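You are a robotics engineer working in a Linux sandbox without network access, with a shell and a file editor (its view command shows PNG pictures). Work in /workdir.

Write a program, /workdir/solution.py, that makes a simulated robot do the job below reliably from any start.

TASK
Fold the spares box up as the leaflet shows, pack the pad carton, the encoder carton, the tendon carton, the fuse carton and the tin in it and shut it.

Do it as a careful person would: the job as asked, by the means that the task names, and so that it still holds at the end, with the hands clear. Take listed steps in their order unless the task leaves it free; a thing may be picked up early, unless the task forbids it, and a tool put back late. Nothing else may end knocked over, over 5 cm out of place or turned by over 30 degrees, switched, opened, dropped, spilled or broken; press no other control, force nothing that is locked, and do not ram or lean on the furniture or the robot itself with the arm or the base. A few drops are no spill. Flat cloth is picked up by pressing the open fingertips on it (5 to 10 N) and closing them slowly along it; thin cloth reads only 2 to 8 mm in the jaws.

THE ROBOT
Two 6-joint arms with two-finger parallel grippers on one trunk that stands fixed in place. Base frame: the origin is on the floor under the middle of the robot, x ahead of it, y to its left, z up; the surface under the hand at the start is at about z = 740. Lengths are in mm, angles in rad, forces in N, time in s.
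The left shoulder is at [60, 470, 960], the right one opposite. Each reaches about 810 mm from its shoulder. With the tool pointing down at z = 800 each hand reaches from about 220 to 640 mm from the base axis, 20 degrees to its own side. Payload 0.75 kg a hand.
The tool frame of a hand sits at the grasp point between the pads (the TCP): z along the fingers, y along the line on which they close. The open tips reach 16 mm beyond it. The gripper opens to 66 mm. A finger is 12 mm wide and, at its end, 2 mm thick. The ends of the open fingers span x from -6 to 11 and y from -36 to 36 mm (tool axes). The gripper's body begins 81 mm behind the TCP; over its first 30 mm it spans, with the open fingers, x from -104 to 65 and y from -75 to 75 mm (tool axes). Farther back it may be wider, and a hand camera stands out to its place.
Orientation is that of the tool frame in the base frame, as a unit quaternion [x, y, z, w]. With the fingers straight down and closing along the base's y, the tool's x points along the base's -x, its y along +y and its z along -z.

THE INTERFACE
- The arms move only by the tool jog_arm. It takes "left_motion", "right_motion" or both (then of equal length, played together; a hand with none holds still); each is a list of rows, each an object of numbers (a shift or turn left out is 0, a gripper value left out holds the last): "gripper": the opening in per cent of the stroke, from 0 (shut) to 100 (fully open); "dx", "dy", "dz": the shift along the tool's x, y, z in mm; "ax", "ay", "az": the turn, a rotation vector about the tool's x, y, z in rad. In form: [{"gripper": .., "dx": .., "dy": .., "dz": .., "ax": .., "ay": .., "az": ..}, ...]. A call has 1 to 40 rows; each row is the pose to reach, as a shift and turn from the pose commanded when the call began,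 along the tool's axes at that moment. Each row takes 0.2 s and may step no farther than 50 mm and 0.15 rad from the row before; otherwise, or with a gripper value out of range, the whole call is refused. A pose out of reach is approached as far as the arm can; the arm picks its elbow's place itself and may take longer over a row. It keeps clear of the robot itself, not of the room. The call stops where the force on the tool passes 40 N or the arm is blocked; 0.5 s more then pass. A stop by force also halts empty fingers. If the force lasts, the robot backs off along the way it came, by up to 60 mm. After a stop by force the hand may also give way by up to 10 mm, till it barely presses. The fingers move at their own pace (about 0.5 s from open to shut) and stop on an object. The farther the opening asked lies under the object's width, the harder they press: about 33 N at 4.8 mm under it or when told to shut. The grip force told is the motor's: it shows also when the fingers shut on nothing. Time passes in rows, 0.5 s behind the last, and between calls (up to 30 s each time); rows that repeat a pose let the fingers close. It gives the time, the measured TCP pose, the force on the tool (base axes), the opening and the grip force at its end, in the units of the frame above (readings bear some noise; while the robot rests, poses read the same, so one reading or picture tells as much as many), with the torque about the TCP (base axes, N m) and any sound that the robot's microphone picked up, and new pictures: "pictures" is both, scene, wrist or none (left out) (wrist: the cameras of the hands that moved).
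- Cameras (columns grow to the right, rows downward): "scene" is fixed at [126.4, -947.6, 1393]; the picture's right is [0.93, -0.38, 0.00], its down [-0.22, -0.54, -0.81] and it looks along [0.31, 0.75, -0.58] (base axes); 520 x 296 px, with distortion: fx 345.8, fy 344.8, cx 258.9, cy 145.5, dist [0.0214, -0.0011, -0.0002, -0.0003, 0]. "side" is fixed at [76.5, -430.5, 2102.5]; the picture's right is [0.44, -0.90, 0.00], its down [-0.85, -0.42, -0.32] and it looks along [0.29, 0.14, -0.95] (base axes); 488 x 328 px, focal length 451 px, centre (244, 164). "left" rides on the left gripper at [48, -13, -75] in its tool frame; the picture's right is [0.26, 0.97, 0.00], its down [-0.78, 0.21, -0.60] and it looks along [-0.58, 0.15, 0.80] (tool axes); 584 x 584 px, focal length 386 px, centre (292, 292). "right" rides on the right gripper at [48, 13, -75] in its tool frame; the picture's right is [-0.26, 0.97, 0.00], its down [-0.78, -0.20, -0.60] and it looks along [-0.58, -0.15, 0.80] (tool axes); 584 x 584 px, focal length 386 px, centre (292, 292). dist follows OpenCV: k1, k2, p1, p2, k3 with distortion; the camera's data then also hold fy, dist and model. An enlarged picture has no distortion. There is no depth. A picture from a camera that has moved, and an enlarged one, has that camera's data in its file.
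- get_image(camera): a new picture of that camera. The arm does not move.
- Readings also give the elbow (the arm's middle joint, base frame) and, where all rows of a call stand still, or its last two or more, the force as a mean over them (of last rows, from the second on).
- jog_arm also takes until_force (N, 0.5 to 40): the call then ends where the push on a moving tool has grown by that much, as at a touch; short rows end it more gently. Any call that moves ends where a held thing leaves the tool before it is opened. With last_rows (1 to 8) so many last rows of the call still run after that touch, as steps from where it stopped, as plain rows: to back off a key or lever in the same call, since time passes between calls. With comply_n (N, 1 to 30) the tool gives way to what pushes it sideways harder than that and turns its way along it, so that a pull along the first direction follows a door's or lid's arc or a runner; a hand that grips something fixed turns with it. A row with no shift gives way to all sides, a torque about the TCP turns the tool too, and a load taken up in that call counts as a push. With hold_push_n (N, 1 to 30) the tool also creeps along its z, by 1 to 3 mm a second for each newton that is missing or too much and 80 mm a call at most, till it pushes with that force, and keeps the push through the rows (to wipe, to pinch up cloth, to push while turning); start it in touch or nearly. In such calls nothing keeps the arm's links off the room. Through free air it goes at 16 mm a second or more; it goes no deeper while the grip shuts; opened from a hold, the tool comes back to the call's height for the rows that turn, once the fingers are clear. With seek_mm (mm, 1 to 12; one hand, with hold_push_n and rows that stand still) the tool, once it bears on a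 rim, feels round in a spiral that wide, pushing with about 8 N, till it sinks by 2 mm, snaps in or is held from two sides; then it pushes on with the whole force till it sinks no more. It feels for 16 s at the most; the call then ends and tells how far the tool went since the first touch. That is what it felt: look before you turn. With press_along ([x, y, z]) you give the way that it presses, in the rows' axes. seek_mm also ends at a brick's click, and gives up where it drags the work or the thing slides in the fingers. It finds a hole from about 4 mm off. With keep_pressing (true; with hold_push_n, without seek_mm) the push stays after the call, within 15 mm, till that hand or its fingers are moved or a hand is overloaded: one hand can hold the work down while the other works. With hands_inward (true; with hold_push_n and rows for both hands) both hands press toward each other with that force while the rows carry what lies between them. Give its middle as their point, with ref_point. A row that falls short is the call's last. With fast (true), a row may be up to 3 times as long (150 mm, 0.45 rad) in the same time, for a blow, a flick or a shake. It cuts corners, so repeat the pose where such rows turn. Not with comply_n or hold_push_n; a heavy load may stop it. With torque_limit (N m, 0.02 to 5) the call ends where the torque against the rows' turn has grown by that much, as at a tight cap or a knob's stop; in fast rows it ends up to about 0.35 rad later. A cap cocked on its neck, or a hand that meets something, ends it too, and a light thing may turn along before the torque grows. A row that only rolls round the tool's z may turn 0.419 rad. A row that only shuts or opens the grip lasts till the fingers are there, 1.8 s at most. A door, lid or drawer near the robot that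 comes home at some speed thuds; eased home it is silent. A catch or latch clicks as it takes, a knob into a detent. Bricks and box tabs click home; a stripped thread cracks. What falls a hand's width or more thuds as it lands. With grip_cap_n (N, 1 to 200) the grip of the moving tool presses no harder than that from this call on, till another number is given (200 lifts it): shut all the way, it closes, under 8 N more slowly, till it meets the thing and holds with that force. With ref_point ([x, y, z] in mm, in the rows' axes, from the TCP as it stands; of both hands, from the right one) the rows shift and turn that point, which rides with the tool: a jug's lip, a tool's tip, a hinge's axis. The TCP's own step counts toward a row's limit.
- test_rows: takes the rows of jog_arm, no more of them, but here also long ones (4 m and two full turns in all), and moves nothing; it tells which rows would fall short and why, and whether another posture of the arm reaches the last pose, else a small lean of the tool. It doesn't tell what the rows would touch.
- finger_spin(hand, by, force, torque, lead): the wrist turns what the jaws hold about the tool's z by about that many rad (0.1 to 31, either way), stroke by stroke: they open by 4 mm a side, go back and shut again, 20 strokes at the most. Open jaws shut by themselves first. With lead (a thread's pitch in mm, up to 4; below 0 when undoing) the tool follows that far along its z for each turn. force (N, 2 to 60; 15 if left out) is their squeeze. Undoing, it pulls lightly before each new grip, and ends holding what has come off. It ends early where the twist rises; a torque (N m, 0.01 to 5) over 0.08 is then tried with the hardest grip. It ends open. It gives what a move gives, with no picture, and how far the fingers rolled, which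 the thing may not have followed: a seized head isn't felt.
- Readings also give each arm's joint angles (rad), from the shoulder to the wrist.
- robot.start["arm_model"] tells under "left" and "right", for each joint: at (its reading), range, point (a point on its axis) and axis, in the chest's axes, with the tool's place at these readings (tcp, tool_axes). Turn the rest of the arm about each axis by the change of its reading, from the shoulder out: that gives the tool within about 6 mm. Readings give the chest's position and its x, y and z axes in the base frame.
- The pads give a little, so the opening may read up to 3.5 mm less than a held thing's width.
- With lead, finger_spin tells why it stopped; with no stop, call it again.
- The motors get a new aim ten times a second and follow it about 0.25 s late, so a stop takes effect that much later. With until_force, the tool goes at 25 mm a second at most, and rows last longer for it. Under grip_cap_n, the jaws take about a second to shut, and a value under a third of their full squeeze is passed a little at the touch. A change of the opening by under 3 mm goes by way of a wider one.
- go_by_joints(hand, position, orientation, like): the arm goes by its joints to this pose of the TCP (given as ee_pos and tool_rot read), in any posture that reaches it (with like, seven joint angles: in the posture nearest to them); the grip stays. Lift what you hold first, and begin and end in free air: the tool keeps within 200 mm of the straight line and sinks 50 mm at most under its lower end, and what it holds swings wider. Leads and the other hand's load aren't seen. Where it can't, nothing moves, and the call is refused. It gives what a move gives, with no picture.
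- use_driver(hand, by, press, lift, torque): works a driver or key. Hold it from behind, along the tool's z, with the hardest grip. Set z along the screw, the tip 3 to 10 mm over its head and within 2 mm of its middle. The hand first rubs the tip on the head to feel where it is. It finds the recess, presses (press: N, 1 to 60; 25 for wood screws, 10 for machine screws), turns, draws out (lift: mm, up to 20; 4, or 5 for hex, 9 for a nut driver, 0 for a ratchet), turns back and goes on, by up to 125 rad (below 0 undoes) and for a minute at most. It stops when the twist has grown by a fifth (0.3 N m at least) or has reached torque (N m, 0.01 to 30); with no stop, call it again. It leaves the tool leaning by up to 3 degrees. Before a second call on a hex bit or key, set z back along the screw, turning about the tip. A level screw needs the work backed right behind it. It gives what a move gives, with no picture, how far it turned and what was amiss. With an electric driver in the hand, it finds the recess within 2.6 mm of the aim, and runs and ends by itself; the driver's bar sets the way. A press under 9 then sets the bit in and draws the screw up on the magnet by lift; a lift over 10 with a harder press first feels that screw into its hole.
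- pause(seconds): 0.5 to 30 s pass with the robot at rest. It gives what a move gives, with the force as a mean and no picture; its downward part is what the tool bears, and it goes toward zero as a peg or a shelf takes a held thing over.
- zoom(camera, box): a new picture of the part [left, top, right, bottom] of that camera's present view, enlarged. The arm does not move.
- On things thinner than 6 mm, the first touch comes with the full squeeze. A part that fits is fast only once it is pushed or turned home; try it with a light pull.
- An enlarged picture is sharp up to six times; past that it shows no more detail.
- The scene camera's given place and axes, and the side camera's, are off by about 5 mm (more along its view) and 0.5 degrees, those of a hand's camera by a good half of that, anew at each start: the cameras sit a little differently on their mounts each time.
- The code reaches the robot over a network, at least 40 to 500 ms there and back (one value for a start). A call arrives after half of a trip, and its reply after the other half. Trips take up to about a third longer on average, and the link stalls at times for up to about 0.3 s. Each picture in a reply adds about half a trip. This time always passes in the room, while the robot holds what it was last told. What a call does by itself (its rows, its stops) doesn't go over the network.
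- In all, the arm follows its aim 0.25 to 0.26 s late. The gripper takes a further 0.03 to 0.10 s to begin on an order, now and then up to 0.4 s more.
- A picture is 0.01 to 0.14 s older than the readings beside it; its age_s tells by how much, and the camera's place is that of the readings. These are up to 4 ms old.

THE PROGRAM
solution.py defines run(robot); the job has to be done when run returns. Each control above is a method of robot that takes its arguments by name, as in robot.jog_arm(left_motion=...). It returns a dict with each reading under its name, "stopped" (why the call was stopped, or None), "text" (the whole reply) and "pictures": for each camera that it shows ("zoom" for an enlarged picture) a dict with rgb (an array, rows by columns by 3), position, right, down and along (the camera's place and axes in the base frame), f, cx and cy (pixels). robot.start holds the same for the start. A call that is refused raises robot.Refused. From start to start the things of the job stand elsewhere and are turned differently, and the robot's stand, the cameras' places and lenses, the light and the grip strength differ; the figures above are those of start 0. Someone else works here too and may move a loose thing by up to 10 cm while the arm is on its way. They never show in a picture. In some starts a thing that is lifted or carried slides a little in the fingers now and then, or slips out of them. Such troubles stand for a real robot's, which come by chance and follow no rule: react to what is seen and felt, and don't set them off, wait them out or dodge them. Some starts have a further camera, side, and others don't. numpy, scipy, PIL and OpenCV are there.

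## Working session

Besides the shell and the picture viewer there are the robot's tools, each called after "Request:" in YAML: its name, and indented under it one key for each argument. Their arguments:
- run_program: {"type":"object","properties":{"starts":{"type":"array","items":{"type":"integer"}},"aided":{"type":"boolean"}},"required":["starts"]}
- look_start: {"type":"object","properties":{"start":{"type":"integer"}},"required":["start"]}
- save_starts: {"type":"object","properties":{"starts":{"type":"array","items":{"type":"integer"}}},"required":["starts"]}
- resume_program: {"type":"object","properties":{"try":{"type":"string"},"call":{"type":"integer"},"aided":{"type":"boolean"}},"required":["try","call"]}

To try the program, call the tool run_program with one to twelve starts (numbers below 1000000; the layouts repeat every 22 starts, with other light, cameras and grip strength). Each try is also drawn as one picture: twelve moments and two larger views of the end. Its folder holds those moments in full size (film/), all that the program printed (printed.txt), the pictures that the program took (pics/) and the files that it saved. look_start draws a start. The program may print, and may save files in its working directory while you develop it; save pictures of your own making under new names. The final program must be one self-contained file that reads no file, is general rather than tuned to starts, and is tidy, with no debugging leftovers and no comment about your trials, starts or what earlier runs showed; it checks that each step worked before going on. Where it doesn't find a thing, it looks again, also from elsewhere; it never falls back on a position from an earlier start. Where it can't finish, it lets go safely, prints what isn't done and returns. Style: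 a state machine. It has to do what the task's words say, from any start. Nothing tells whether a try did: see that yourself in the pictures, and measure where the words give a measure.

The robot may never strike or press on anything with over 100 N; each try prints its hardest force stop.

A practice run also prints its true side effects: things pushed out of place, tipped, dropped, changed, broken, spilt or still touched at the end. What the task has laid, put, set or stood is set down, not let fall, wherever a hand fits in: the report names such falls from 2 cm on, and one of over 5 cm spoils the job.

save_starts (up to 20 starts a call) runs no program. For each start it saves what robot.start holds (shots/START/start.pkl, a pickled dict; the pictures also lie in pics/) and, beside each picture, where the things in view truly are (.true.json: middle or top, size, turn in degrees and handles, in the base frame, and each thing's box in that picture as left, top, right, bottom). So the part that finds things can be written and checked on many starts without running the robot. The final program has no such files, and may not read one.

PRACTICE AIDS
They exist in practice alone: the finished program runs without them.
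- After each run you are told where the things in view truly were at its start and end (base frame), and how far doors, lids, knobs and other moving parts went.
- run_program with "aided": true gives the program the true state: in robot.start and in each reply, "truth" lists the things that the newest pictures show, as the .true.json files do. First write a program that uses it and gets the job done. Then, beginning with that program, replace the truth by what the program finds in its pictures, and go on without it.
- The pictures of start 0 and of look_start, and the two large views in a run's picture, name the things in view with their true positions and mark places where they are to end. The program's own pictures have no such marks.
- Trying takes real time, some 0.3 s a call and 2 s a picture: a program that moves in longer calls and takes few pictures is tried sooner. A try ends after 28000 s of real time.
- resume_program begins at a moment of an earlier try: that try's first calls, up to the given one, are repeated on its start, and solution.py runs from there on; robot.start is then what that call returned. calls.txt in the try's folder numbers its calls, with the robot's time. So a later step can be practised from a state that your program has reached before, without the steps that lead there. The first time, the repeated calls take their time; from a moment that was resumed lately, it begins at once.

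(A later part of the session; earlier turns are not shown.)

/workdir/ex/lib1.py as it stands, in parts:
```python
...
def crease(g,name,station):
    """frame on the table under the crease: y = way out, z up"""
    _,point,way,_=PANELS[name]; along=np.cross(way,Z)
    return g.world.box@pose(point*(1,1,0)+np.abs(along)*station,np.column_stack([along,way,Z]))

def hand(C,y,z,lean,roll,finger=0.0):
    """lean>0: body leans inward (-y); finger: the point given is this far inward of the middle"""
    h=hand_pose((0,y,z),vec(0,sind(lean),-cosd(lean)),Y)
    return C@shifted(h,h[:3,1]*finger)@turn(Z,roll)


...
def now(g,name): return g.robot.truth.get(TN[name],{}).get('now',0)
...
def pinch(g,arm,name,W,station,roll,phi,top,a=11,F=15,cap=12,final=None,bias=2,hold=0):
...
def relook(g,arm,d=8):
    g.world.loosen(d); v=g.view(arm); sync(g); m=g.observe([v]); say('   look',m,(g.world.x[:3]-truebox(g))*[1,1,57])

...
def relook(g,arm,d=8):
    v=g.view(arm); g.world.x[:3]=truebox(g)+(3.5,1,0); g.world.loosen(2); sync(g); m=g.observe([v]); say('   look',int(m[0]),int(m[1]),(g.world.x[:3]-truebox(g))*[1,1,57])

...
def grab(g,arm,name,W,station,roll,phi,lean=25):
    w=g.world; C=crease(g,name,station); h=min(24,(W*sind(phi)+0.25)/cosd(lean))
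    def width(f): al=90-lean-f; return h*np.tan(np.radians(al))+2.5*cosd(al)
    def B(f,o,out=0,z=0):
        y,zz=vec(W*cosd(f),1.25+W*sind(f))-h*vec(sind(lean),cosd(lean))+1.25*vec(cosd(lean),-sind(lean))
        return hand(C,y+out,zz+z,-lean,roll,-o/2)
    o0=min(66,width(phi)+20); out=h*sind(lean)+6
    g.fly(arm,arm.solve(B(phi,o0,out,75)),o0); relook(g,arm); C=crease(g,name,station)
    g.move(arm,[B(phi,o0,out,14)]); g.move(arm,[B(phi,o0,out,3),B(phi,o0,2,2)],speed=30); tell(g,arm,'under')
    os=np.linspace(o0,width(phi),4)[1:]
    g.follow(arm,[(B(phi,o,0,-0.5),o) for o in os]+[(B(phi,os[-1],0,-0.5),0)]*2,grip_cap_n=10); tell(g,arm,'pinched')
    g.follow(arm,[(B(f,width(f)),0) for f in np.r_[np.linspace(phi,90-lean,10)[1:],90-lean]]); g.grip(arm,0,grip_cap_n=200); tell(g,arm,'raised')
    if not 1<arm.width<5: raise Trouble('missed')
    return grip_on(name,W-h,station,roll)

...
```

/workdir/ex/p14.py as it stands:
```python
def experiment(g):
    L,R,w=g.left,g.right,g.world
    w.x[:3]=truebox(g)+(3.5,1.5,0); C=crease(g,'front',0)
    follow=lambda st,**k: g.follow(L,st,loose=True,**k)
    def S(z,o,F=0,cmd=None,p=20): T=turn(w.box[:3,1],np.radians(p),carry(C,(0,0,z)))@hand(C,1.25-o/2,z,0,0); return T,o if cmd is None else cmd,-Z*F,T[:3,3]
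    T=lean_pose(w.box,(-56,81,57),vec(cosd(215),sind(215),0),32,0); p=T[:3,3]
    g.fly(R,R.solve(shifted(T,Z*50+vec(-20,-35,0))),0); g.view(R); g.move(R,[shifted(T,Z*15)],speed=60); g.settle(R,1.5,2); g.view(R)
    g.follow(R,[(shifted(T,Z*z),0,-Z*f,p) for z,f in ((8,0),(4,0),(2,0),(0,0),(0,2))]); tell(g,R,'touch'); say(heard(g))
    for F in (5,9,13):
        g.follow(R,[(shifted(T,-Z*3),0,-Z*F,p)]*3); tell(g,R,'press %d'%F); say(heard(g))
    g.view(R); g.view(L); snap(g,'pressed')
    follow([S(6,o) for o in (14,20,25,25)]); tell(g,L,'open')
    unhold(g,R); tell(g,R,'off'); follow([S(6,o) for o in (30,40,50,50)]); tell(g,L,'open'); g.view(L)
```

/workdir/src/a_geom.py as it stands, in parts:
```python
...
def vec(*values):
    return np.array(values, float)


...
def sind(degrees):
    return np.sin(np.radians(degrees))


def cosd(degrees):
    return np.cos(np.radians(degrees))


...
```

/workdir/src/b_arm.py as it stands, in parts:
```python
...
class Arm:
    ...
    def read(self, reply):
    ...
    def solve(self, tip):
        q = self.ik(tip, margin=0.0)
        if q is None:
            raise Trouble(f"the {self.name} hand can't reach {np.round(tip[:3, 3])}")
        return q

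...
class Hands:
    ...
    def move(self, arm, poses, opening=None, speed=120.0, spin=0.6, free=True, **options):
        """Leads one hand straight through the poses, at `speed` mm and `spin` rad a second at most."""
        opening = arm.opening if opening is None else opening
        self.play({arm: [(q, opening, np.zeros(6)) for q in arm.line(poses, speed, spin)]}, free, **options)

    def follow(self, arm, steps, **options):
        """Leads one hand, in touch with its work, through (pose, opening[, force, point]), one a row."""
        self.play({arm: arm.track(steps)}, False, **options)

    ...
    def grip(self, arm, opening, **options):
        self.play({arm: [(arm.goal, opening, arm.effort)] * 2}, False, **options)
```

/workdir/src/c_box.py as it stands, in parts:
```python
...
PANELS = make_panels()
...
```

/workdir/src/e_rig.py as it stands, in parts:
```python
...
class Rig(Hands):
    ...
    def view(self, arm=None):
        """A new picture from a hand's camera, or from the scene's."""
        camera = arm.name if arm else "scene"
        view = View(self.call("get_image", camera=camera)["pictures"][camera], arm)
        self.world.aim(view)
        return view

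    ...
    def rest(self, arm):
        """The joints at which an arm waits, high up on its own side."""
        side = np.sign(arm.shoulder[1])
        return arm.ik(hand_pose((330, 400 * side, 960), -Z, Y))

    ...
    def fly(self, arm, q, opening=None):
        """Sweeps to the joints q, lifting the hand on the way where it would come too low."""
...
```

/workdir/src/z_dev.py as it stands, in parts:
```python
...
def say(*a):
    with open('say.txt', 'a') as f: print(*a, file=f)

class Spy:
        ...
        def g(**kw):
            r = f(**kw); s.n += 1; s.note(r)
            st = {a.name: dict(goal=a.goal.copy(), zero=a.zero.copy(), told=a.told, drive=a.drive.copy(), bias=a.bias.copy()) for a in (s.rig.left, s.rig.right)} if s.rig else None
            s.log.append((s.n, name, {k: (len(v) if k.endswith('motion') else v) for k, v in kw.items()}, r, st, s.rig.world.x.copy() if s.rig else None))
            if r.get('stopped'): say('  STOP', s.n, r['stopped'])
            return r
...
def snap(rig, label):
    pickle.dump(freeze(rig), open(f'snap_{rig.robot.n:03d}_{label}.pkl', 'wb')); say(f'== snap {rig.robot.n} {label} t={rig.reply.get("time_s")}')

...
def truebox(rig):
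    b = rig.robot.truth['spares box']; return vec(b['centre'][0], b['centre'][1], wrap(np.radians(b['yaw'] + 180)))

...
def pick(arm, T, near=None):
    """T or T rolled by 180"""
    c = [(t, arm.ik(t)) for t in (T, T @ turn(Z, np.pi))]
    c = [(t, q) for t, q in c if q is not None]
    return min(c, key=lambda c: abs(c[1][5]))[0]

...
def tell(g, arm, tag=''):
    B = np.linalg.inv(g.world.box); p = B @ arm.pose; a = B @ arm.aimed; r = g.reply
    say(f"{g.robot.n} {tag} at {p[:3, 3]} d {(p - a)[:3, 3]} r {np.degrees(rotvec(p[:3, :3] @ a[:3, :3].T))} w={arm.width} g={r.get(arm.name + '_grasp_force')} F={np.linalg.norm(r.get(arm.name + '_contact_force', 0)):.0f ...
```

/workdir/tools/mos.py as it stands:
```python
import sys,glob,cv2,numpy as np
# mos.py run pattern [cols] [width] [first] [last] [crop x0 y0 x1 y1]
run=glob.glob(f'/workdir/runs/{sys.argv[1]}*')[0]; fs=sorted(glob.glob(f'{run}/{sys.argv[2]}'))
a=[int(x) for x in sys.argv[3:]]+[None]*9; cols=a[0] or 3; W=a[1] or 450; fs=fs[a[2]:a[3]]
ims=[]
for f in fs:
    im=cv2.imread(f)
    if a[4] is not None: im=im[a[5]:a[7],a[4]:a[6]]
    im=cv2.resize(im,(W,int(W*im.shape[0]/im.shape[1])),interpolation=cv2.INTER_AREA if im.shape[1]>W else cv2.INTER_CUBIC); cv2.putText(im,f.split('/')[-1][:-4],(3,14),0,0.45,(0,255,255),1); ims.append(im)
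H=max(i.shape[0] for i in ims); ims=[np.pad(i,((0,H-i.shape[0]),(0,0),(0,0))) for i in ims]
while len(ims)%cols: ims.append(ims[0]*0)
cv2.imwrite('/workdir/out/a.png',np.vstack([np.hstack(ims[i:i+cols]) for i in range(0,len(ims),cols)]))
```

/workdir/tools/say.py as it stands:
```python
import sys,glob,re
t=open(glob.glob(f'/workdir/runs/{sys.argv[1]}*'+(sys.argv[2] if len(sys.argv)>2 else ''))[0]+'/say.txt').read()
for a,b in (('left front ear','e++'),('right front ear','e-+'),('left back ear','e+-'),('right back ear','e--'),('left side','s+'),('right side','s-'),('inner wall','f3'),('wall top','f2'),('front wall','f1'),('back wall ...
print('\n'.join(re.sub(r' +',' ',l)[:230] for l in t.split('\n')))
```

Request:
resume_program:
  try: "045_start14"
  call: 303
  aided: true

```text
start 14: the program ran to its end; ended at 560 s after 17 calls; force stops 0; side effects: spares box roll is still touched; picture: runs/046_start14/film.png
truly, at the start (base frame, mm): spares box middle [352.0, -164.0, 741.0], turned -176.0 degrees; pad carton middle [352.0, 107.0, 749.0], turned 105.0 degrees; spares box inside top [352.0, -166.0, 743.0], turned -176.0 degrees; encoder carton middle [333.0, 206.0, 750.0], turned 29.0 degrees; tendon carton middle [562.0, 183.0, 749.0], turned -138.0 degrees; fuse carton middle [433.0, 133.0, 749.0], turned 119.0 degrees; tin middle [636.0, 120.0, 749.0], turned 178.0 degrees; spares box right side middle [245.0, -172.0, 741.0], turned to -0.0 degrees (shut 90.0, open 0.0); spares box front wall middle [343.0, -52.0, 741.0], turned to -0.0 degrees (shut 90.0, open 0.0); spares box right front ear middle [237.0, -60.0, 741.0], turned to -0.0 degrees (shut 90.0, open 0.0); spares box wall top middle [341.0, -23.0, 741.0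], turned to -0.0 degrees (shut 90.0, open 0.0); spares box back wall middle [361.0, -276.0, 741.0], turned to -0.0 degrees (shut 90.0, open 0.0); spares box left side middle [459.0, -155.0, 741.0], turned to -0.0 degrees (shut 90.0, open 0.0); spares box inner wall middle [339.0, 5.0, 741.0], turned to -0.0 degrees (shut 90.0, open 0.0); spares box right back ear middle [254.0, -284.0, 741.0], turned to 0.0 degrees (shut 90.0, open 0.0); spares box left front ear middle [450.0, -43.0, 741.0], turned to -0.0 degrees (shut 90.0, open 0.0)
truly, at the end (base frame, mm): spares box middle [364.0, -67.0, 742.0], turned -174.0 degrees; pad carton middle [437.0, 203.0, 749.0], turned 105.0 degrees; spares box inside top [364.0, -69.0, 743.0], turned -174.0 degrees; encoder carton middle [333.0, 206.0, 750.0], turned 29.0 degrees; tendon carton middle [562.0, 183.0, 749.0], turned -138.0 degrees; fuse carton middle [433.0, 133.0, 749.0], turned 119.0 degrees; tin middle [636.0, 120.0, 749.0], turned 178.0 degrees; spares box front wall middle [354.0, 33.0, 764.0], turned to 57.7 degrees (shut 90.0, open 0.0); spares box inner wall middle [355.0, 22.0, 799.0], turned to 72.5 degrees (shut 90.0, open 0.0); spares box wall top middle [353.0, 46.0, 789.0], turned to 32.3 degrees (shut 90.0, open 0.0); spares box right front ear middle [302.0, 13.0, 770.0], turned to 85.1 degrees (shut 90.0, open 0.0); spares box left side middle [448.0, -59.0, 767.0], turned to 84.2 degrees (shut 90.0, open 0.0); spares box right side middle [281.0, -75.0, 767.0], turned to 85.3 degrees (shut 90.0, open 0.0); spares box left back ear middle [428.0, -147.0, 770.0], turned to 84.3 degrees (shut 90.0, open 0.0); spares box right back ear middle [318.0, -158.0, 769.0], turned to 84.7 degrees (shut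 90.0, open 0.0); spares box back wall middle [375.0, -179.0, 742.0], turned to 0.1 degrees (shut 90.0, open 0.0)
truly, parts that move: spares box right side turns from 90 (shut) to 0 (open) degrees: -0 at the start, -0 to 87.9 on the way, 85.3 at the end; spares box front wall turns from 90 (shut) to 0 (open) degrees: -0 at the start, -0 to 90.5 on the way, 57.7 at the end; spares box right front ear turns from 90 (shut) to 0 (open) degrees: -0 at the start, -0 to 90 on the way, 85.1 at the end; spares box wall top turns from 90 (shut) to 0 (open) degrees: -0 at the start, -0 to 59.5 on the way, 32.3 at the end; spares box back wall turns from 90 (shut) to 0 (open) degrees: -0 at the start, -0.4 to 0.3 on the way, 0.1 at the end; spares box left side turns from 90 (shut) to 0 (open) degrees: -0 at the start, -0 to 87.9 on the way, 84.2 at the end; spares box inner wall turns from 90 (shut) to 0 (open) degrees: -0 at the start, -0 to 121.1 on the way, 72.5 at the end; spares box right back ear turns from 90 (shut) to 0 (open) degrees: 0 at the start, 0 to 85 on the way, 84.7 at the end
```

```bash
cd /workdir; python3 tools/say.py 046 | grep -v ' got\| 75 at'; python3 tools/mos.py 046 'pics/*.png' 3 450
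```

```text
310 touch at [-54.4 78.5 59.3] d [ 1.6 -2.5 2.3] r [-0.3 0. -0.7] w=0.0 g=23.8 F=4 | f1=90.5 f3=119.9 f2=58.1 e-+=90.0 s-=87.9 s+=87.9 e--=84.8 e+-=84.4 | box [364,-46,743] -175.0
['stops so far: 2, the hardest at 40 N']
311 press 5 at [-55.7 76.4 52.4] d [ 0.3 -4.6 -1.6] r [-0.9 0.4 -0.9] w=0.0 g=24.3 F=6 | f1=90.5 f3=119.7 f2=58.5 e-+=90.0 s-=87.9 s+=87.9 e--=84.8 e+-=84.4 | box [364,-46,743] -176.0 tilt 1
['stops so far: 2, the hardest at 40 N']
312 press 9 at [-58.2 70.3 41.6] d [ -2.2 -10.7 -12.4] r [-2.3 0.9 -0.9] w=0.0 g=24.4 F=4 | f1=90.5 f3=119.6 e-+=90.0 f2=58.8 s-=87.9 s+=87.9 e--=84.8 e+-=84.4 | box [364,-46,743] -176.0
['stops so far: 2, the hardest at 40 N']
313 press 13 at [-59.6 66.6 35.1] d [ -3.6 -14.4 -18.9] r [-2.9 1.3 -1.2] w=0.0 g=23.9 F=5 | f1=90.5 f3=119.5 e-+=90.0 f2=58.8 s-=87.9 s+=87.9 e--=84.8 e+-=84.4 | box [364,-46,743] -176.0 tilt 1
['stops so far: 2, the hardest at 40 N']
== snap 315 pressed t=None
316 open at [-1.2 76.4 4.8] d [-1.2 1. -1.2] r [ 0.3 0.3 -0.1] w=25.1 g=1.9 F=22 | f1=89.1 f3=111.4 e-+=89.5 f2=47.6 s-=87.6 s+=87.7 e--=84.7 e+-=84.4 | box [361,-44,742] -175.0
318 off at [-59.4 69.4 125.5] d [0.7 3.9 7.2] r [ 0.4 -0.5 -0.4] w=0.0 g=24.2 F=8 | f1=89.1 f3=111.5 f2=47.6 e-+=89.5 s+=87.7 s-=87.6 e+-=84.4 e--=84.7 | box [361,-45,742] -175.0
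319 open at [-0. 63.8 4.9] d [-0. 1. -1.1] r [0. 0.1 0.2] w=50.2 g=0.1 F=24 | f1=58.7 f3=72.5 f2=32.3 e-+=85.2 s+=84.2 s-=85.3 e+-=84.3 e--=84.7 | box [364,-66,742] -174.0
== snap 320 end t=None
```

View /workdir/out/a.png

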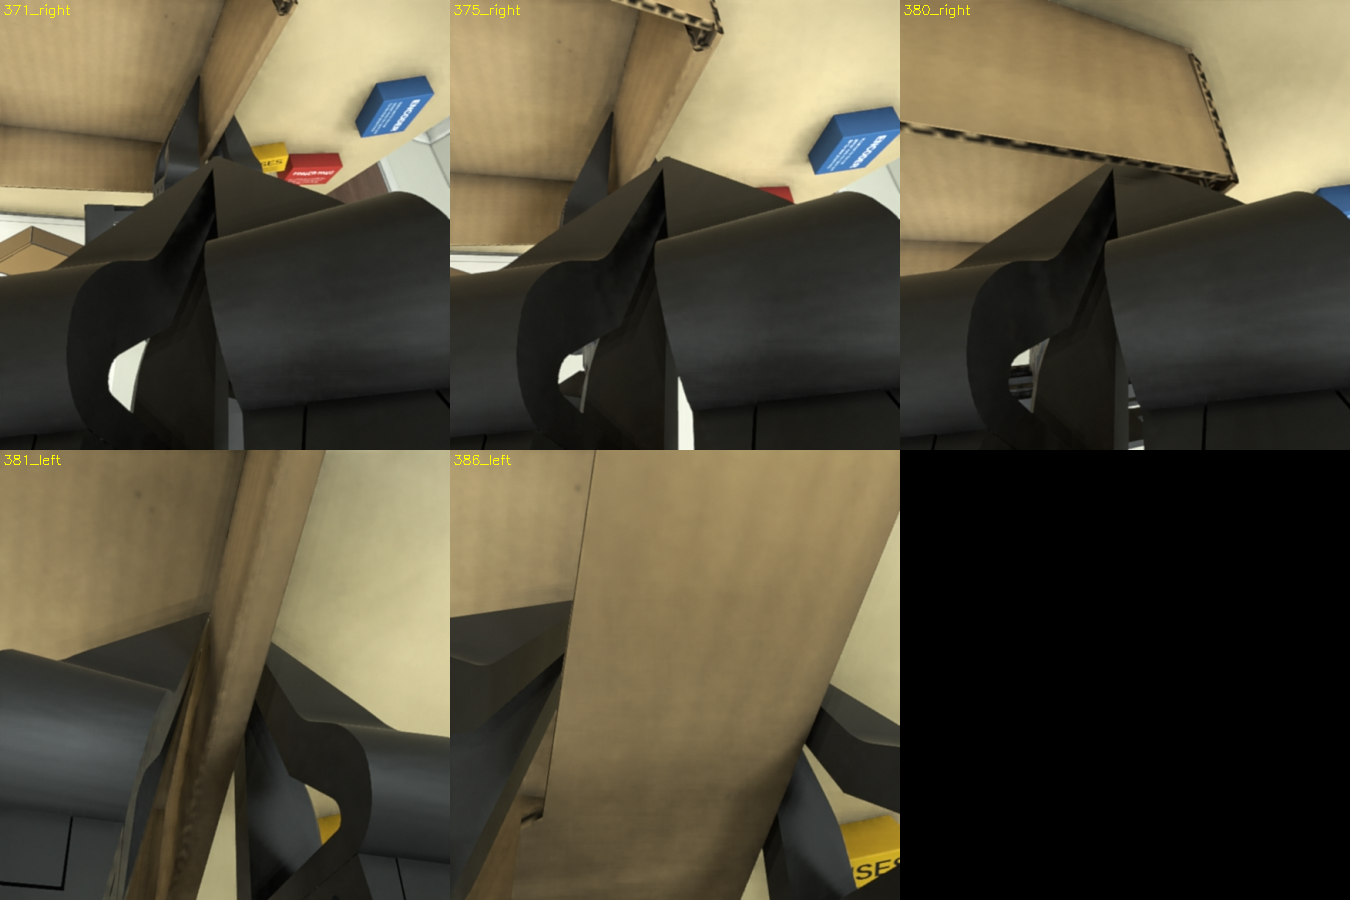

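```bash
cd /workdir && python3 - <<'E'
s=open('ex/p14.py').read()
s=s.replace("vec(cosd(215),sind(215),0),32,0","-X,25,-np.pi/2").replace("(-56,81,57)","(-58,84,57)").replace("vec(-20,-35,0)","vec(-20,0,0)")
s=s.replace("    g.view(R); g.view(L); snap","    g.view(R); snap").replace(",0); g.view(R); g.move",",0); g.move")
open('ex/p14.py','w').write(s)
E
./b ex/p14.py 045 303
```

```text
1081 lines
```

Request:
resume_program:
  try: "045_start14"
  call: 303
  aided: true

```text
start 14: the program ran to its end; ended at 545 s after 1 calls; force stops 0; side effects: spares box front is still touched; spares box inner is still touched; picture: runs/047_start14/film.png
truly, at the start (base frame, mm): spares box middle [352.0, -164.0, 741.0], turned -176.0 degrees; pad carton middle [352.0, 107.0, 749.0], turned 105.0 degrees; spares box inside top [352.0, -166.0, 743.0], turned -176.0 degrees; encoder carton middle [333.0, 206.0, 750.0], turned 29.0 degrees; tendon carton middle [562.0, 183.0, 749.0], turned -138.0 degrees; fuse carton middle [433.0, 133.0, 749.0], turned 119.0 degrees; tin middle [636.0, 120.0, 749.0], turned 178.0 degrees; spares box right side middle [245.0, -172.0, 741.0], turned to -0.0 degrees (shut 90.0, open 0.0); spares box front wall middle [343.0, -52.0, 741.0], turned to -0.0 degrees (shut 90.0, open 0.0); spares box right front ear middle [237.0, -60.0, 741.0], turned to -0.0 degrees (shut 90.0, open 0.0); spares box wall top middle [341.0, -23.0, 741.0], turned to -0.0 degrees (shut 90.0, open 0.0); spares box back wall middle [361.0, -276.0, 741.0], turned to -0.0 degrees (shut 90.0, open 0.0); spares box left side middle [459.0, -155.0, 741.0], turned to -0.0 degrees (shut 90.0, open 0.0); spares box inner wall middle [339.0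, 5.0, 741.0], turned to -0.0 degrees (shut 90.0, open 0.0); spares box right back ear middle [254.0, -284.0, 741.0], turned to 0.0 degrees (shut 90.0, open 0.0); spares box left front ear middle [450.0, -43.0, 741.0], turned to -0.0 degrees (shut 90.0, open 0.0)
truly, at the end (base frame, mm): spares box middle [364.0, -45.0, 742.0], turned -175.0 degrees; pad carton middle [437.0, 203.0, 749.0], turned 105.0 degrees; spares box inside top [364.0, -47.0, 743.0], turned -175.0 degrees; encoder carton middle [333.0, 206.0, 750.0], turned 29.0 degrees; tendon carton middle [562.0, 183.0, 749.0], turned -138.0 degrees; fuse carton middle [433.0, 133.0, 749.0], turned 119.0 degrees; tin middle [636.0, 120.0, 749.0], turned 178.0 degrees; spares box front wall middle [357.0, 41.0, 768.0], turned to 90.5 degrees (shut 90.0, open 0.0); spares box inner wall middle [357.0, 34.0, 771.0], turned to 120.1 degrees (shut 90.0, open 0.0); spares box wall top middle [357.0, 37.0, 795.0], turned to 57.9 degrees (shut 90.0, open 0.0); spares box right front ear middle [304.0, 33.0, 769.0], turned to 90.0 degrees (shut 90.0, open 0.0); spares box left side middle [446.0, -39.0, 768.0], turned to 87.9 degrees (shut 90.0, open 0.0); spares box right side middle [282.0, -52.0, 768.0], turned to 87.9 degrees (shut 90.0, open 0.0); spares box right back ear middle [317.0, -135.0, 768.0], turned to 84.8 degrees (shut 90.0, open 0.0); spares box left back ear middle [425.0, -127.0, 768.0], turned to 84.4 degrees (shut 90.0, open 0.0); spares box back wall middle [373.0, -157.0, 742.0], turned to -0.0 degrees (shut 90.0, open 0.0)
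truly, parts that move: spares box right side turns from 90 (shut) to 0 (open) degrees: -0 at the start, -0 to 87.9 on the way, 87.9 at the end; spares box front wall turns from 90 (shut) to 0 (open) degrees: -0 at the start, -0 to 90.5 on the way, 90.5 at the end; spares box right front ear turns from 90 (shut) to 0 (open) degrees: -0 at the start, -0 to 90 on the way, 90 at the end; spares box wall top turns from 90 (shut) to 0 (open) degrees: -0 at the start, -0 to 57.9 on the way, 57.9 at the end; spares box back wall turns from 90 (shut) to 0 (open) degrees: -0 at the start, -0.1 to -0 on the way, -0 at the end; spares box left side turns from 90 (shut) to 0 (open) degrees: -0 at the start, -0 to 87.9 on the way, 87.9 at the end; spares box inner wall turns from 90 (shut) to 0 (open) degrees: -0 at the start, -0 to 121.1 on the way, 120.1 at the end; spares box right back ear turns from 90 (shut) to 0 (open) degrees: 0 at the start, 0 to 84.8 on the way, 84.8 at the end
```

```bash
cd /workdir; python3 tools/say.py 047 | grep -v ' got\| 75 at'; python3 tools/mos.py 047 'pics/*.png' 3 450
```

```text
Traceback (most recent call last):
 File "solution.py", line 810, in run
 try: experiment(rig)
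 File "solution.py", line 1073, in experiment
 g.fly(R,R.solve(shifted(T,Z*50+vec(-20,0,0))),0); g.move(R,[shifted(T,Z*15)],speed=60); g.settle(R,1.5,2); g.view(R)
 File "solution.py", line 744, in fly
 self.play({arm: [(step, arm.opening if opening is None else opening, np.zeros(6)) for step in path]})
 File "solution.py", line 303, in play
 raise Trouble(fault)
<run_path>.Trouble: out of reach

== snap 304 end t=545.2
Traceback (most recent call last):
  File "/workdir/tools/mos.py", line 10, in <module>
    H=max(i.shape[0] for i in ims); ims=[np.pad(i,((0,H-i.shape[0]),(0,0),(0,0))) for i in ims]
ValueError: max() iterable argument is empty
```

```bash
cd /workdir && cat > tools/txt.py <<'E'
import pickle,sys,glob
log=pickle.load(open(glob.glob(f'/workdir/runs/{sys.argv[1]}*')[0]+'/log.pkl','rb'))
for n,name,kw,r,S,x in log:
    if str(n) in sys.argv[2:]: print(n,name,kw); print('\n'.join(l for l in r['text'].split('\n') if not l.startswith('chest') and 'torque' not in l))
E
python3 tools/txt.py 047 304; python3 - <<'E'
import pickle,glob,collections,re
c=collections.Counter()
for f in glob.glob('/workdir/runs/*/log.pkl'):
    for n,name,kw,r,S,x in pickle.load(open(f,'rb')):
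        for l in r['text'].split('\n'):
            if not re.match(r'(left|right)[_ ]|chest|time_s|stops so',l): c[re.sub(r'-?[\d.]+','#',l)[:330]]+=1
for k,v in c.most_common(20): print(v,k)
E
```

```text
304 jog_arm {'right_motion': 16}
time_s: 545.2
left_ee_pos: [367.6, 37.2, 759.3]
left_tool_rot: [-0.029, 0.988, 0.02, -0.153]
left_contact_force: [0.4, -0.7, -3.7]
left_grip_width: 10.2
left_grasp_force: 3.2
left_joint angles: [0.873, 1.066, 0.0, 0.857, 0.216, 1.449, 0.88]
left_elbow: [245.5, 248.1, 1052.6]
right_ee_pos: [348.1, -43.7, 912.3]
right_tool_rot: [-0.614, 0.762, -0.143, 0.145]
right_contact_force: [-5.3, -10.6, 0.5]
right_grip_width: 0.0
right_grasp_force: 24.5
right_joint angles: [1.122, 0.51, 0.0, 1.393, -0.429, 1.131, -0.072]
right_elbow: [143.9, -289.4, 1192.0]
right hand out of reach, approached as far as the arm can: row 12 (row 12: the arm would meet the other arm; short by 11.0 mm and 0.035 rad)
right joints allow a turn about the tool's z of: [3.142, -2.967]
stops so far: 2, the hardest at 40 NTraceback (most recent call last):
  File "<stdin>", line 4, in <module>
ValueError: not enough values to unpack (expected 6, got 3)
```

```bash
cd /workdir && ./b ex/p14.py 047 304
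```

```text
1081 lines
```

Request:
resume_program:
  try: "047_start14"
  call: 304
  aided: true

```text
start 14: the program ran to its end; ended at 559 s after 14 calls; force stops 0; side effects: none; picture: runs/048_start14/film.png
truly, at the start (base frame, mm): spares box middle [352.0, -164.0, 741.0], turned -176.0 degrees; pad carton middle [352.0, 107.0, 749.0], turned 105.0 degrees; spares box inside top [352.0, -166.0, 743.0], turned -176.0 degrees; encoder carton middle [333.0, 206.0, 750.0], turned 29.0 degrees; tendon carton middle [562.0, 183.0, 749.0], turned -138.0 degrees; fuse carton middle [433.0, 133.0, 749.0], turned 119.0 degrees; tin middle [636.0, 120.0, 749.0], turned 178.0 degrees; spares box right side middle [245.0, -172.0, 741.0], turned to -0.0 degrees (shut 90.0, open 0.0); spares box front wall middle [343.0, -52.0, 741.0], turned to -0.0 degrees (shut 90.0, open 0.0); spares box right front ear middle [237.0, -60.0, 741.0], turned to -0.0 degrees (shut 90.0, open 0.0); spares box wall top middle [341.0, -23.0, 741.0], turned to -0.0 degrees (shut 90.0, open 0.0); spares box back wall middle [361.0, -276.0, 741.0], turned to -0.0 degrees (shut 90.0, open 0.0); spares box left side middle [459.0, -155.0, 741.0], turned to -0.0 degrees (shut 90.0, open 0.0); spares box inner wall middle [339.0, 5.0, 741.0], turned to -0.0 degrees (shut 90.0, open 0.0); spares box right back ear middle [254.0, -284.0, 741.0], turned to 0.0 degrees (shut 90.0, open 0.0); spares box left front ear middle [450.0, -43.0, 741.0], turned to -0.0 degrees (shut 90.0, open 0.0)
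truly, at the end (base frame, mm): spares box middle [365.0, -49.0, 741.0], turned -176.0 degrees; pad carton middle [437.0, 203.0, 749.0], turned 105.0 degrees; spares box inside top [365.0, -50.0, 743.0], turned -176.0 degrees; encoder carton middle [333.0, 206.0, 750.0], turned 29.0 degrees; tendon carton middle [562.0, 183.0, 749.0], turned -138.0 degrees; fuse carton middle [433.0, 133.0, 749.0], turned 119.0 degrees; tin middle [636.0, 120.0, 749.0], turned 178.0 degrees; spares box inner wall middle [359.0, 31.0, 768.0], turned to 98.0 degrees (shut 90.0, open 0.0); spares box front wall middle [358.0, 38.0, 767.0], turned to 89.5 degrees (shut 90.0, open 0.0); spares box wall top middle [358.0, 35.0, 793.0], turned to 81.1 degrees (shut 90.0, open 0.0); spares box right front ear middle [306.0, 31.0, 768.0], turned to 89.6 degrees (shut 90.0, open 0.0); spares box left side middle [446.0, -42.0, 767.0], turned to 88.9 degrees (shut 90.0, open 0.0); spares box right side middle [283.0, -55.0, 767.0], turned to 88.9 degrees (shut 90.0, open 0.0); spares box left back ear middle [425.0, -130.0, 768.0], turned to 84.4 degrees (shut 90.0, open 0.0); spares box right back ear middle [318.0, -138.0, 768.0], turned to 84.7 degrees (shut 90.0, open 0.0); spares box back wall middle [373.0, -161.0, 742.0], turned to 0.0 degrees (shut 90.0, open 0.0)
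truly, parts that move: spares box right side turns from 90 (shut) to 0 (open) degrees: -0 at the start, -0 to 88.9 on the way, 88.9 at the end; spares box front wall turns from 90 (shut) to 0 (open) degrees: -0 at the start, -0 to 90.5 on the way, 89.5 at the end; spares box right front ear turns from 90 (shut) to 0 (open) degrees: -0 at the start, -0 to 90 on the way, 89.6 at the end; spares box wall top turns from 90 (shut) to 0 (open) degrees: -0 at the start, -0 to 82 on the way, 81.1 at the end; spares box back wall turns from 90 (shut) to 0 (open) degrees: -0 at the start, -0.3 to -0 on the way, 0 at the end; spares box left side turns from 90 (shut) to 0 (open) degrees: -0 at the start, -0 to 88.9 on the way, 88.9 at the end; spares box inner wall turns from 90 (shut) to 0 (open) degrees: -0 at the start, -0 to 121.1 on the way, 98 at the end; spares box right back ear turns from 90 (shut) to 0 (open) degrees: 0 at the start, 0 to 84.8 on the way, 84.7 at the end
```

```bash
cd /workdir; python3 tools/say.py 048 | grep -v ' got\| 75 at'; python3 tools/mos.py 048 'pics/*.png' 3 450
```

```text
309 touch at [-58.1 82.3 56.5] d [-0.1 -1.7 -0.5] r [-0.1 0.2 -0. ] w=0.0 g=24.7 F=10 | f1=90.5 f3=119.6 f2=58.6 e-+=90.0 s-=87.9 s+=87.9 e+-=84.4 e--=84.8 | box [365,-45,743] -176.0 tilt 1
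['stops so far: 2, the hardest at 40 N']
310 press 5 at [-57.1 82.2 56.1] d [ 0.9 -1.8 2.1] r [-0.1 -0.1 0. ] w=0.0 g=24.7 F=16 | f1=90.5 f3=118.8 f2=60.1 e-+=90.0 s-=87.9 s+=87.9 e+-=84.4 e--=84.8 | box [365,-45,742] -176.0
['stops so far: 2, the hardest at 40 N']
311 press 9 at [-57. 81.6 53.8] d [ 1. -2.4 -0.2] r [-0.2 -0.1 0. ] w=0.0 g=24.1 F=21 | f1=89.9 f3=100.0 f2=80.2 e-+=89.6 s-=88.8 s+=88.8 e+-=84.4 e--=84.8 | box [365,-45,742] -176.0
['heard: click, click', 'stops so far: 2, the hardest at 40 N']
312 press 13 at [-56.9 81.2 53.7] d [ 1.1 -2.8 -0.3] r [-0.2 0. -0.1] w=0.0 g=24.4 F=26 | f1=90.2 f3=99.9 f2=80.5 e-+=89.9 s-=88.8 s+=88.8 e+-=84.4 e--=84.8 | box [365,-45,742] -176.0
['stops so far: 2, the hardest at 40 N']
== snap 313 pressed t=None
314 open at [-1.5 76.1 4.2] d [-1.5 0.8 -1.8] r [0.3 0. 0.1] w=25.1 g=0.0 F=20 | f3=98.4 f1=90.3 f2=82.0 e-+=90.0 s-=88.9 s+=88.9 e+-=84.4 e--=84.8 | box [364,-45,742] -176.0
316 off at [-57.4 79.8 137. ] d [-0.7 -1. -1.9] r [0. 0.3 0. ] w=0.0 g=24.6 F=8 | f3=98.0 f1=89.5 f2=81.1 e-+=89.6 s+=88.9 s-=88.9 e+-=84.4 e--=84.8 | box [364,-47,741] -176.0
317 open at [-0.3 63.7 5. ] d [-0.3 0.9 -1. ] r [ 0.2 0.2 -0.1] w=50.0 g=0.1 F=23 | f3=98.0 f1=89.5 f2=81.1 e-+=89.6 s+=88.9 s-=88.9 e+-=84.4 e--=84.7 | box [365,-49,741] -176.0
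== snap 318 end t=None
```

```bash
cd /workdir && cp ex/p14.py ex/p14_rimpress.py
cat >> ex/lib1.py <<'E'

def fold(g,arm,name,W,station,roll,phi,top,lean=25,F=0):
    G=grab(g,arm,name,W,station,roll,phi,lean); C=crease(g,name,station)
    r=(G[:3,3]-PANELS[name][1])@PANELS[name][2]
    def S(f,t,o,cmd=None,F=0,z=0):
        T=hand(C,r*cosd(f)+1.25*sind(f),1.25+r*sind(f)-1.25*cosd(f)+z,t,roll,-o/2); return T,o if cmd is None else cmd,-Z*F,T[:3,3]
    g.follow(arm,[S(f,f-90,2.5,0) for f in np.linspace(90-lean,132,14)[1:]]); tell(g,arm,'132')
    g.follow(arm,[S(f,t,o) for f,t,o in zip((133,134,135,136,137,138,139),(41,36,29,22,15,8,0),(8,12,16,20,25,30,34))],loose=True); tell(g,arm,'upright')
    g.follow(arm,[S(f,0,34,F=F*k) for f,k in zip(np.linspace(141,top,6),np.linspace(0,1,6))]+[S(top,0,34,F=F)]*14,loose=True); tell(g,arm,'top')
    g.follow(arm,[S(f,0,34) for f in np.linspace(top,top*0.58,8)],loose=True); g.move(arm,[S(top*0.58,0,34,z=55)[0]]); tell(g,arm,'up')
    return now(g,name)
E
cat > ex/p15.py <<'E'
def experiment(g):
    L,R,w=g.left,g.right,g.world
    g.fly(R,g.rest(R)); w.x[:3]=truebox(g)+(3.5,1.5,0)
    H=lambda z: hand(w.box,83.2,z,0,0)
    g.move(L,[H(25)],opening=30); g.grip(L,0); w.x[:3]=(405,-30,np.radians(2)); g.move(L,[H(26)],free=False,speed=50,spin=0.15); g.grip(L,30); g.move(L,[H(90)]); relook(g,L); snap(g,'placed')
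    for s,roll,lean in ((-1,0,15),(1,np.pi,12)):
        n=('wing',s); T=hand(crease(g,n,-235),20,80,0,roll); g.fly(R,R.solve(T)); relook(g,R)
        phi=pinch(g,R,n,43.8,-235,roll,0,44,a=11,F=12,hold=2)
        fold(g,R,n,43.8,-235,roll,phi,155,lean); snap(g,'wing')
    T=pick(R,hand(crease(g,'flap',0),20,80,0,0)); roll=0 if np.allclose(T,hand(crease(g,'flap',0),20,80,0,0)) else np.pi; say(roll)
    g.fly(R,R.solve(T)); relook(g,R); pinch(g,R,'flap',43,0,roll,0,44,a=11,F=12,hold=2); snap(g,'flaplip')
E
./b ex/p15.py 048 318
```

```text
1090 lines
```

Request:
resume_program:
  try: "048_start14"
  call: 318
  aided: true

```text
start 14: the program ran to its end; ended at 609 s after 28 calls; force stops 0; side effects: spares box right dust is still touched; picture: runs/049_start14/film.png
truly, at the start (base frame, mm): spares box middle [352.0, -164.0, 741.0], turned -176.0 degrees; pad carton middle [352.0, 107.0, 749.0], turned 105.0 degrees; spares box inside top [352.0, -166.0, 743.0], turned -176.0 degrees; encoder carton middle [333.0, 206.0, 750.0], turned 29.0 degrees; tendon carton middle [562.0, 183.0, 749.0], turned -138.0 degrees; fuse carton middle [433.0, 133.0, 749.0], turned 119.0 degrees; tin middle [636.0, 120.0, 749.0], turned 178.0 degrees; spares box right side middle [245.0, -172.0, 741.0], turned to -0.0 degrees (shut 90.0, open 0.0); spares box front wall middle [343.0, -52.0, 741.0], turned to -0.0 degrees (shut 90.0, open 0.0); spares box right front ear middle [237.0, -60.0, 741.0], turned to -0.0 degrees (shut 90.0, open 0.0); spares box wall top middle [341.0, -23.0, 741.0], turned to -0.0 degrees (shut 90.0, open 0.0); spares box back wall middle [361.0, -276.0, 741.0], turned to -0.0 degrees (shut 90.0, open 0.0); spares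 box left side middle [459.0, -155.0, 741.0], turned to -0.0 degrees (shut 90.0, open 0.0); spares box inner wall middle [339.0, 5.0, 741.0], turned to -0.0 degrees (shut 90.0, open 0.0); spares box right back ear middle [254.0, -284.0, 741.0], turned to 0.0 degrees (shut 90.0, open 0.0); spares box left front ear middle [450.0, -43.0, 741.0], turned to -0.0 degrees (shut 90.0, open 0.0)
truly, at the end (base frame, mm): spares box middle [427.0, -22.0, 751.0], turned -176.0 degrees; pad carton middle [437.0, 203.0, 749.0], turned 105.0 degrees; spares box inside top [427.0, -24.0, 752.0], turned -176.0 degrees; encoder carton middle [333.0, 206.0, 750.0], turned 29.0 degrees; tendon carton middle [562.0, 183.0, 749.0], turned -138.0 degrees; fuse carton middle [433.0, 133.0, 749.0], turned 119.0 degrees; tin middle [636.0, 120.0, 749.0], turned 178.0 degrees; spares box right lid wing middle [348.0, -250.0, 771.0], turned to 24.4 degrees (shut 90.0, open 0.0); spares box wall top middle [427.0, 63.0, 801.0], turned to 78.7 degrees (shut 90.0, open 0.0); spares box inner wall middle [425.0, 58.0, 777.0], turned to 100.3 degrees (shut 90.0, open 0.0); spares box front wall middle [424.0, 65.0, 775.0], turned to 89.6 degrees (shut 90.0, open 0.0); spares box right side middle [348.0, -27.0, 785.0], turned to 88.9 degrees (shut 90.0, open 0.0); spares box lid middle [441.0, -241.0, 753.0], turned to -0.8 degrees (shut 90.0, open 0.0); spares box lid flap middle [448.0, -343.0, 753.0], turned to 0.2 degrees (shut 90.0, open 0.0); spares box left side middle [511.0, -16.0, 768.0], turned to 88.9 degrees (shut 90.0, open 0.0); spares box right back ear middle [382.0, -110.0, 783.0], turned to 84.6 degrees (shut 90.0, open 0.0)
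truly, parts that move: spares box right side turns from 90 (shut) to 0 (open) degrees: -0 at the start, -0 to 88.9 on the way, 88.9 at the end; spares box front wall turns from 90 (shut) to 0 (open) degrees: -0 at the start, -0 to 90.5 on the way, 89.6 at the end; spares box right front ear turns from 90 (shut) to 0 (open) degrees: -0 at the start, -0 to 89.6 on the way, 89.6 at the end; spares box wall top turns from 90 (shut) to 0 (open) degrees: -0 at the start, -0 to 82 on the way, 78.7 at the end; spares box back wall turns from 90 (shut) to 0 (open) degrees: -0 at the start, -0.3 to -0 on the way, -0 at the end; spares box left side turns from 90 (shut) to 0 (open) degrees: -0 at the start, -0 to 88.9 on the way, 88.9 at the end; spares box inner wall turns from 90 (shut) to 0 (open) degrees: -0 at the start, -0 to 121.1 on the way, 100.3 at the end; spares box right back ear turns from 90 (shut) to 0 (open) degrees: 0 at the start, 0 to 84.8 on the way, 84.6 at the end
```

```bash
cd /workdir; python3 tools/say.py 049 | sed -E 's/ (e[-+]{2}|s[-+]|f[123])=[-0-9.]+//g'
```

```text
 look 34 60 [ 3.7 2. -0.6]
== snap 325 placed t=None
 look 21 24 [ 3.5 1.9 -0.3]
334 shut at [ -95.3 -236.3 2.2] d [-2.5 -1.3 1.2] r [ 0.1 0. -0.2] w=52.0 g=7.6 F=27 | | box [403,-27,742] -178.0
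335 15 at [ -94.1 -236.1 10.1] d [ 0.2 -1.1 0.5] r [ 0.1 -0.5 -0.2] w=50.9 g=11.9 F=24 | w-=21.6 | box [403,-27,742] -178.0
336 44 at [ -86. -235. 21.] d [ 1.2 -0. -0.1] r [-0.2 -0.5 0.1] w=45.8 g=0.1 F=13 | w-=12.1 | box [406,-25,742] -177.0
337 held at [ -85.1 -235. 19.5] d [ 2.1 -0. -1.7] r [-0.1 -0.7 -0.1] w=42.4 g=0.1 F=14 | w-=12.1 | box [406,-25,742] -177.0
339 up at [-103.7 -233.8 78.5] d [-1.4 1.2 1. ] r [ 0.1 0.3 -0. ] w=65.7 g=0.1 F=10 | w-=12.1 | box [406,-25,742] -177.0
 look 207 256 [ 3. 0.9 -0.1]
343 under at [-102.6 -233.8 6.2] d [-2.2 1.2 -1.7] r [-0. 0.2 0.1] w=41.2 g=2.1 F=19 | w-=12.1 | box [406,-25,742] -177.0
344 pinched at [-111.4 -234. 3.9] d [-3.2 1. 1.1] r [ 0.1 -0.2 0.4] w=20.6 g=8.9 F=3 | w-=8.9 | box [405,-27,742] -178.0
346 raised at [ -83.2 -232.9 37.2] d [2. 2.1 3.1] r [ 0.3 -0.3 0.4] w=8.7 g=14.0 F=7 | w-=24.4 lid=-0.8 | box [427,-22,751] -176.0 tilt 6
Traceback (most recent call last):
 File "solution.py", line 810, in run
 try: experiment(rig)
 File "solution.py", line 1086, in experiment
 fold(g,R,n,43.8,-235,roll,phi,155,lean); snap(g,'wing')
 File "solution.py", line 1069, in fold
 G=grab(g,arm,name,W,station,roll,phi,lean); C=crease(g,name,station)
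 File "solution.py", line 1017, in grab
 if not 1<arm.width<5: raise Trouble('missed')
<run_path>.Trouble: missed

== snap 346 end t=609.2
```

```bash
cd /workdir && python3 - <<'E'
s=open('ex/lib1.py').read()
s=s.replace("np.r_[np.linspace(phi,90-lean,10)[1:],90-lean]]); g.grip(arm,0,grip_cap_n=200)","np.r_[np.linspace(phi,90-lean,10)[1:],[90-lean]*3]],grip_cap_n=200)")
open('ex/lib1.py','w').write(s)
s=open('ex/p15.py').read()
a=s.index("    g.fly(R,g.rest(R))"); b=s.index("    for s,roll")
s=s[:a]+s[b:]
s=s.replace("0,44,a=11,F=12","0,27,a=11,F=13")
open('ex/p15.py','w').write(s)
E
./b ex/p15.py 049 325
```

```text
1087 lines
```

Request:
resume_program:
  try: "049_start14"
  call: 325
  aided: true

```text
start 14: the program ran to its end; ended at 606 s after 20 calls; force stops 0; side effects: none; picture: runs/050_start14/film.png
truly, at the start (base frame, mm): spares box middle [352.0, -164.0, 741.0], turned -176.0 degrees; pad carton middle [352.0, 107.0, 749.0], turned 105.0 degrees; spares box inside top [352.0, -166.0, 743.0], turned -176.0 degrees; encoder carton middle [333.0, 206.0, 750.0], turned 29.0 degrees; tendon carton middle [562.0, 183.0, 749.0], turned -138.0 degrees; fuse carton middle [433.0, 133.0, 749.0], turned 119.0 degrees; tin middle [636.0, 120.0, 749.0], turned 178.0 degrees; spares box right side middle [245.0, -172.0, 741.0], turned to -0.0 degrees (shut 90.0, open 0.0); spares box front wall middle [343.0, -52.0, 741.0], turned to -0.0 degrees (shut 90.0, open 0.0); spares box right front ear middle [237.0, -60.0, 741.0], turned to -0.0 degrees (shut 90.0, open 0.0); spares box wall top middle [341.0, -23.0, 741.0], turned to -0.0 degrees (shut 90.0, open 0.0); spares box back wall middle [361.0, -276.0, 741.0], turned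 to -0.0 degrees (shut 90.0, open 0.0); spares box left side middle [459.0, -155.0, 741.0], turned to -0.0 degrees (shut 90.0, open 0.0); spares box inner wall middle [339.0, 5.0, 741.0], turned to -0.0 degrees (shut 90.0, open 0.0); spares box right back ear middle [254.0, -284.0, 741.0], turned to 0.0 degrees (shut 90.0, open 0.0); spares box left front ear middle [450.0, -43.0, 741.0], turned to -0.0 degrees (shut 90.0, open 0.0)
truly, at the end (base frame, mm): spares box middle [427.0, -21.0, 742.0], turned -175.0 degrees; pad carton middle [437.0, 203.0, 749.0], turned 105.0 degrees; spares box inside top [428.0, -23.0, 743.0], turned -175.0 degrees; encoder carton middle [333.0, 206.0, 750.0], turned 29.0 degrees; tendon carton middle [562.0, 183.0, 749.0], turned -138.0 degrees; fuse carton middle [433.0, 133.0, 749.0], turned 119.0 degrees; tin middle [636.0, 120.0, 749.0], turned 178.0 degrees; spares box right lid wing middle [350.0, -251.0, 744.0], turned to 7.6 degrees (shut 90.0, open 0.0); spares box wall top middle [420.0, 62.0, 793.0], turned to 78.7 degrees (shut 90.0, open 0.0); spares box inner wall middle [421.0, 58.0, 769.0], turned to 100.3 degrees (shut 90.0, open 0.0); spares box front wall middle [420.0, 65.0, 767.0], turned to 89.6 degrees (shut 90.0, open 0.0); spares box right side middle [346.0, -28.0, 767.0], turned to 88.9 degrees (shut 90.0, open 0.0); spares box lid middle [446.0, -240.0, 741.0], turned to 0.1 degrees (shut 90.0, open 0.0); spares box left side middle [509.0, -14.0, 767.0], turned to 88.9 degrees (shut 90.0, open 0.0); spares box right back ear middle [381.0, -111.0, 768.0], turned to 84.7 degrees (shut 90.0, open 0.0); spares box lid flap middle [455.0, -342.0, 742.0], turned to 0.2 degrees (shut 90.0, open 0.0)
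truly, parts that move: spares box right side turns from 90 (shut) to 0 (open) degrees: -0 at the start, -0 to 88.9 on the way, 88.9 at the end; spares box front wall turns from 90 (shut) to 0 (open) degrees: -0 at the start, -0 to 89.9 on the way, 89.6 at the end; spares box right front ear turns from 90 (shut) to 0 (open) degrees: -0 at the start, -0 to 89.6 on the way, 89.6 at the end; spares box wall top turns from 90 (shut) to 0 (open) degrees: -0 at the start, -0 to 81.1 on the way, 78.7 at the end; spares box back wall turns from 90 (shut) to 0 (open) degrees: -0 at the start, -0.1 to -0 on the way, -0 at the end; spares box left side turns from 90 (shut) to 0 (open) degrees: -0 at the start, -0 to 88.9 on the way, 88.9 at the end; spares box inner wall turns from 90 (shut) to 0 (open) degrees: -0 at the start, -0 to 100.3 on the way, 100.3 at the end; spares box right back ear turns from 90 (shut) to 0 (open) degrees: 0 at the start, 0 to 84.7 on the way, 84.7 at the end
```

```bash
cd /workdir; python3 tools/say.py 050 | sed -E 's/ (e[-+]{2}|s[-+]|f[123])=[-0-9.]+//g'
```

```text
 look 21 72 [ 4.3 2. -0.5]
334 shut at [ -96. -236.6 2.3] d [-3.2 -1.6 1.3] r [-0. 0.2 -0.2] w=51.5 g=4.3 F=26 | | box [403,-27,742] -178.0
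335 9 at [ -95.5 -236.3 7.4] d [ 0.1 -1.3 0.7] r [ 0.2 -0.7 -0.3] w=50.3 g=10.6 F=24 | w-=13.6 | box [403,-27,742] -178.0
336 27 at [ -90.9 -235.9 14.3] d [ 2. -0.9 -0.6] r [-0.3 -0.7 -0.1] w=44.1 g=0.1 F=15 | w-=7.4 | box [403,-27,742] -178.0
337 held at [ -91. -235.9 14.4] d [ 1.9 -0.9 -0.6] r [-0.3 -0.6 -0.1] w=44.0 g=0.0 F=14 | w-=7.4 | box [403,-27,742] -178.0
339 up at [-104.5 -233.8 77.6] d [-1.2 1.2 0.1] r [0. 0.3 0.1] w=65.8 g=0.0 F=11 | w-=7.4 | box [403,-26,742] -178.0
 look 217 278 [3.9 1.3 0.5]
343 under at [-106.5 -233.6 5.6] d [-2.3 1.4 -1.7] r [-0. 0.4 -0. ] w=35.9 g=1.0 F=11 | w-=7.4 | box [403,-26,742] -178.0
344 pinched at [-112. -233.5 3.7] d [-0.1 1.5 1.4] r [ 0.4 -0.3 0.1] w=18.3 g=7.8 F=6 | w-=6.8 | box [402,-27,742] -178.0
345 raised at [ -85.8 -234.4 39.6] d [0.3 0.6 1.9] r [ 0.5 -0.3 -0.5] w=0.1 g=22.4 F=8 | w-=7.6 | box [427,-21,742] -175.0
Traceback (most recent call last):
 File "solution.py", line 810, in run
 try: experiment(rig)
 File "solution.py", line 1083, in experiment
 fold(g,R,n,43.8,-235,roll,phi,155,lean); snap(g,'wing')
 File "solution.py", line 1069, in fold
 G=grab(g,arm,name,W,station,roll,phi,lean); C=crease(g,name,station)
 File "solution.py", line 1017, in grab
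 if not 1<arm.width<5: raise Trouble('missed')
<run_path>.Trouble: missed

== snap 345 end t=605.9
```

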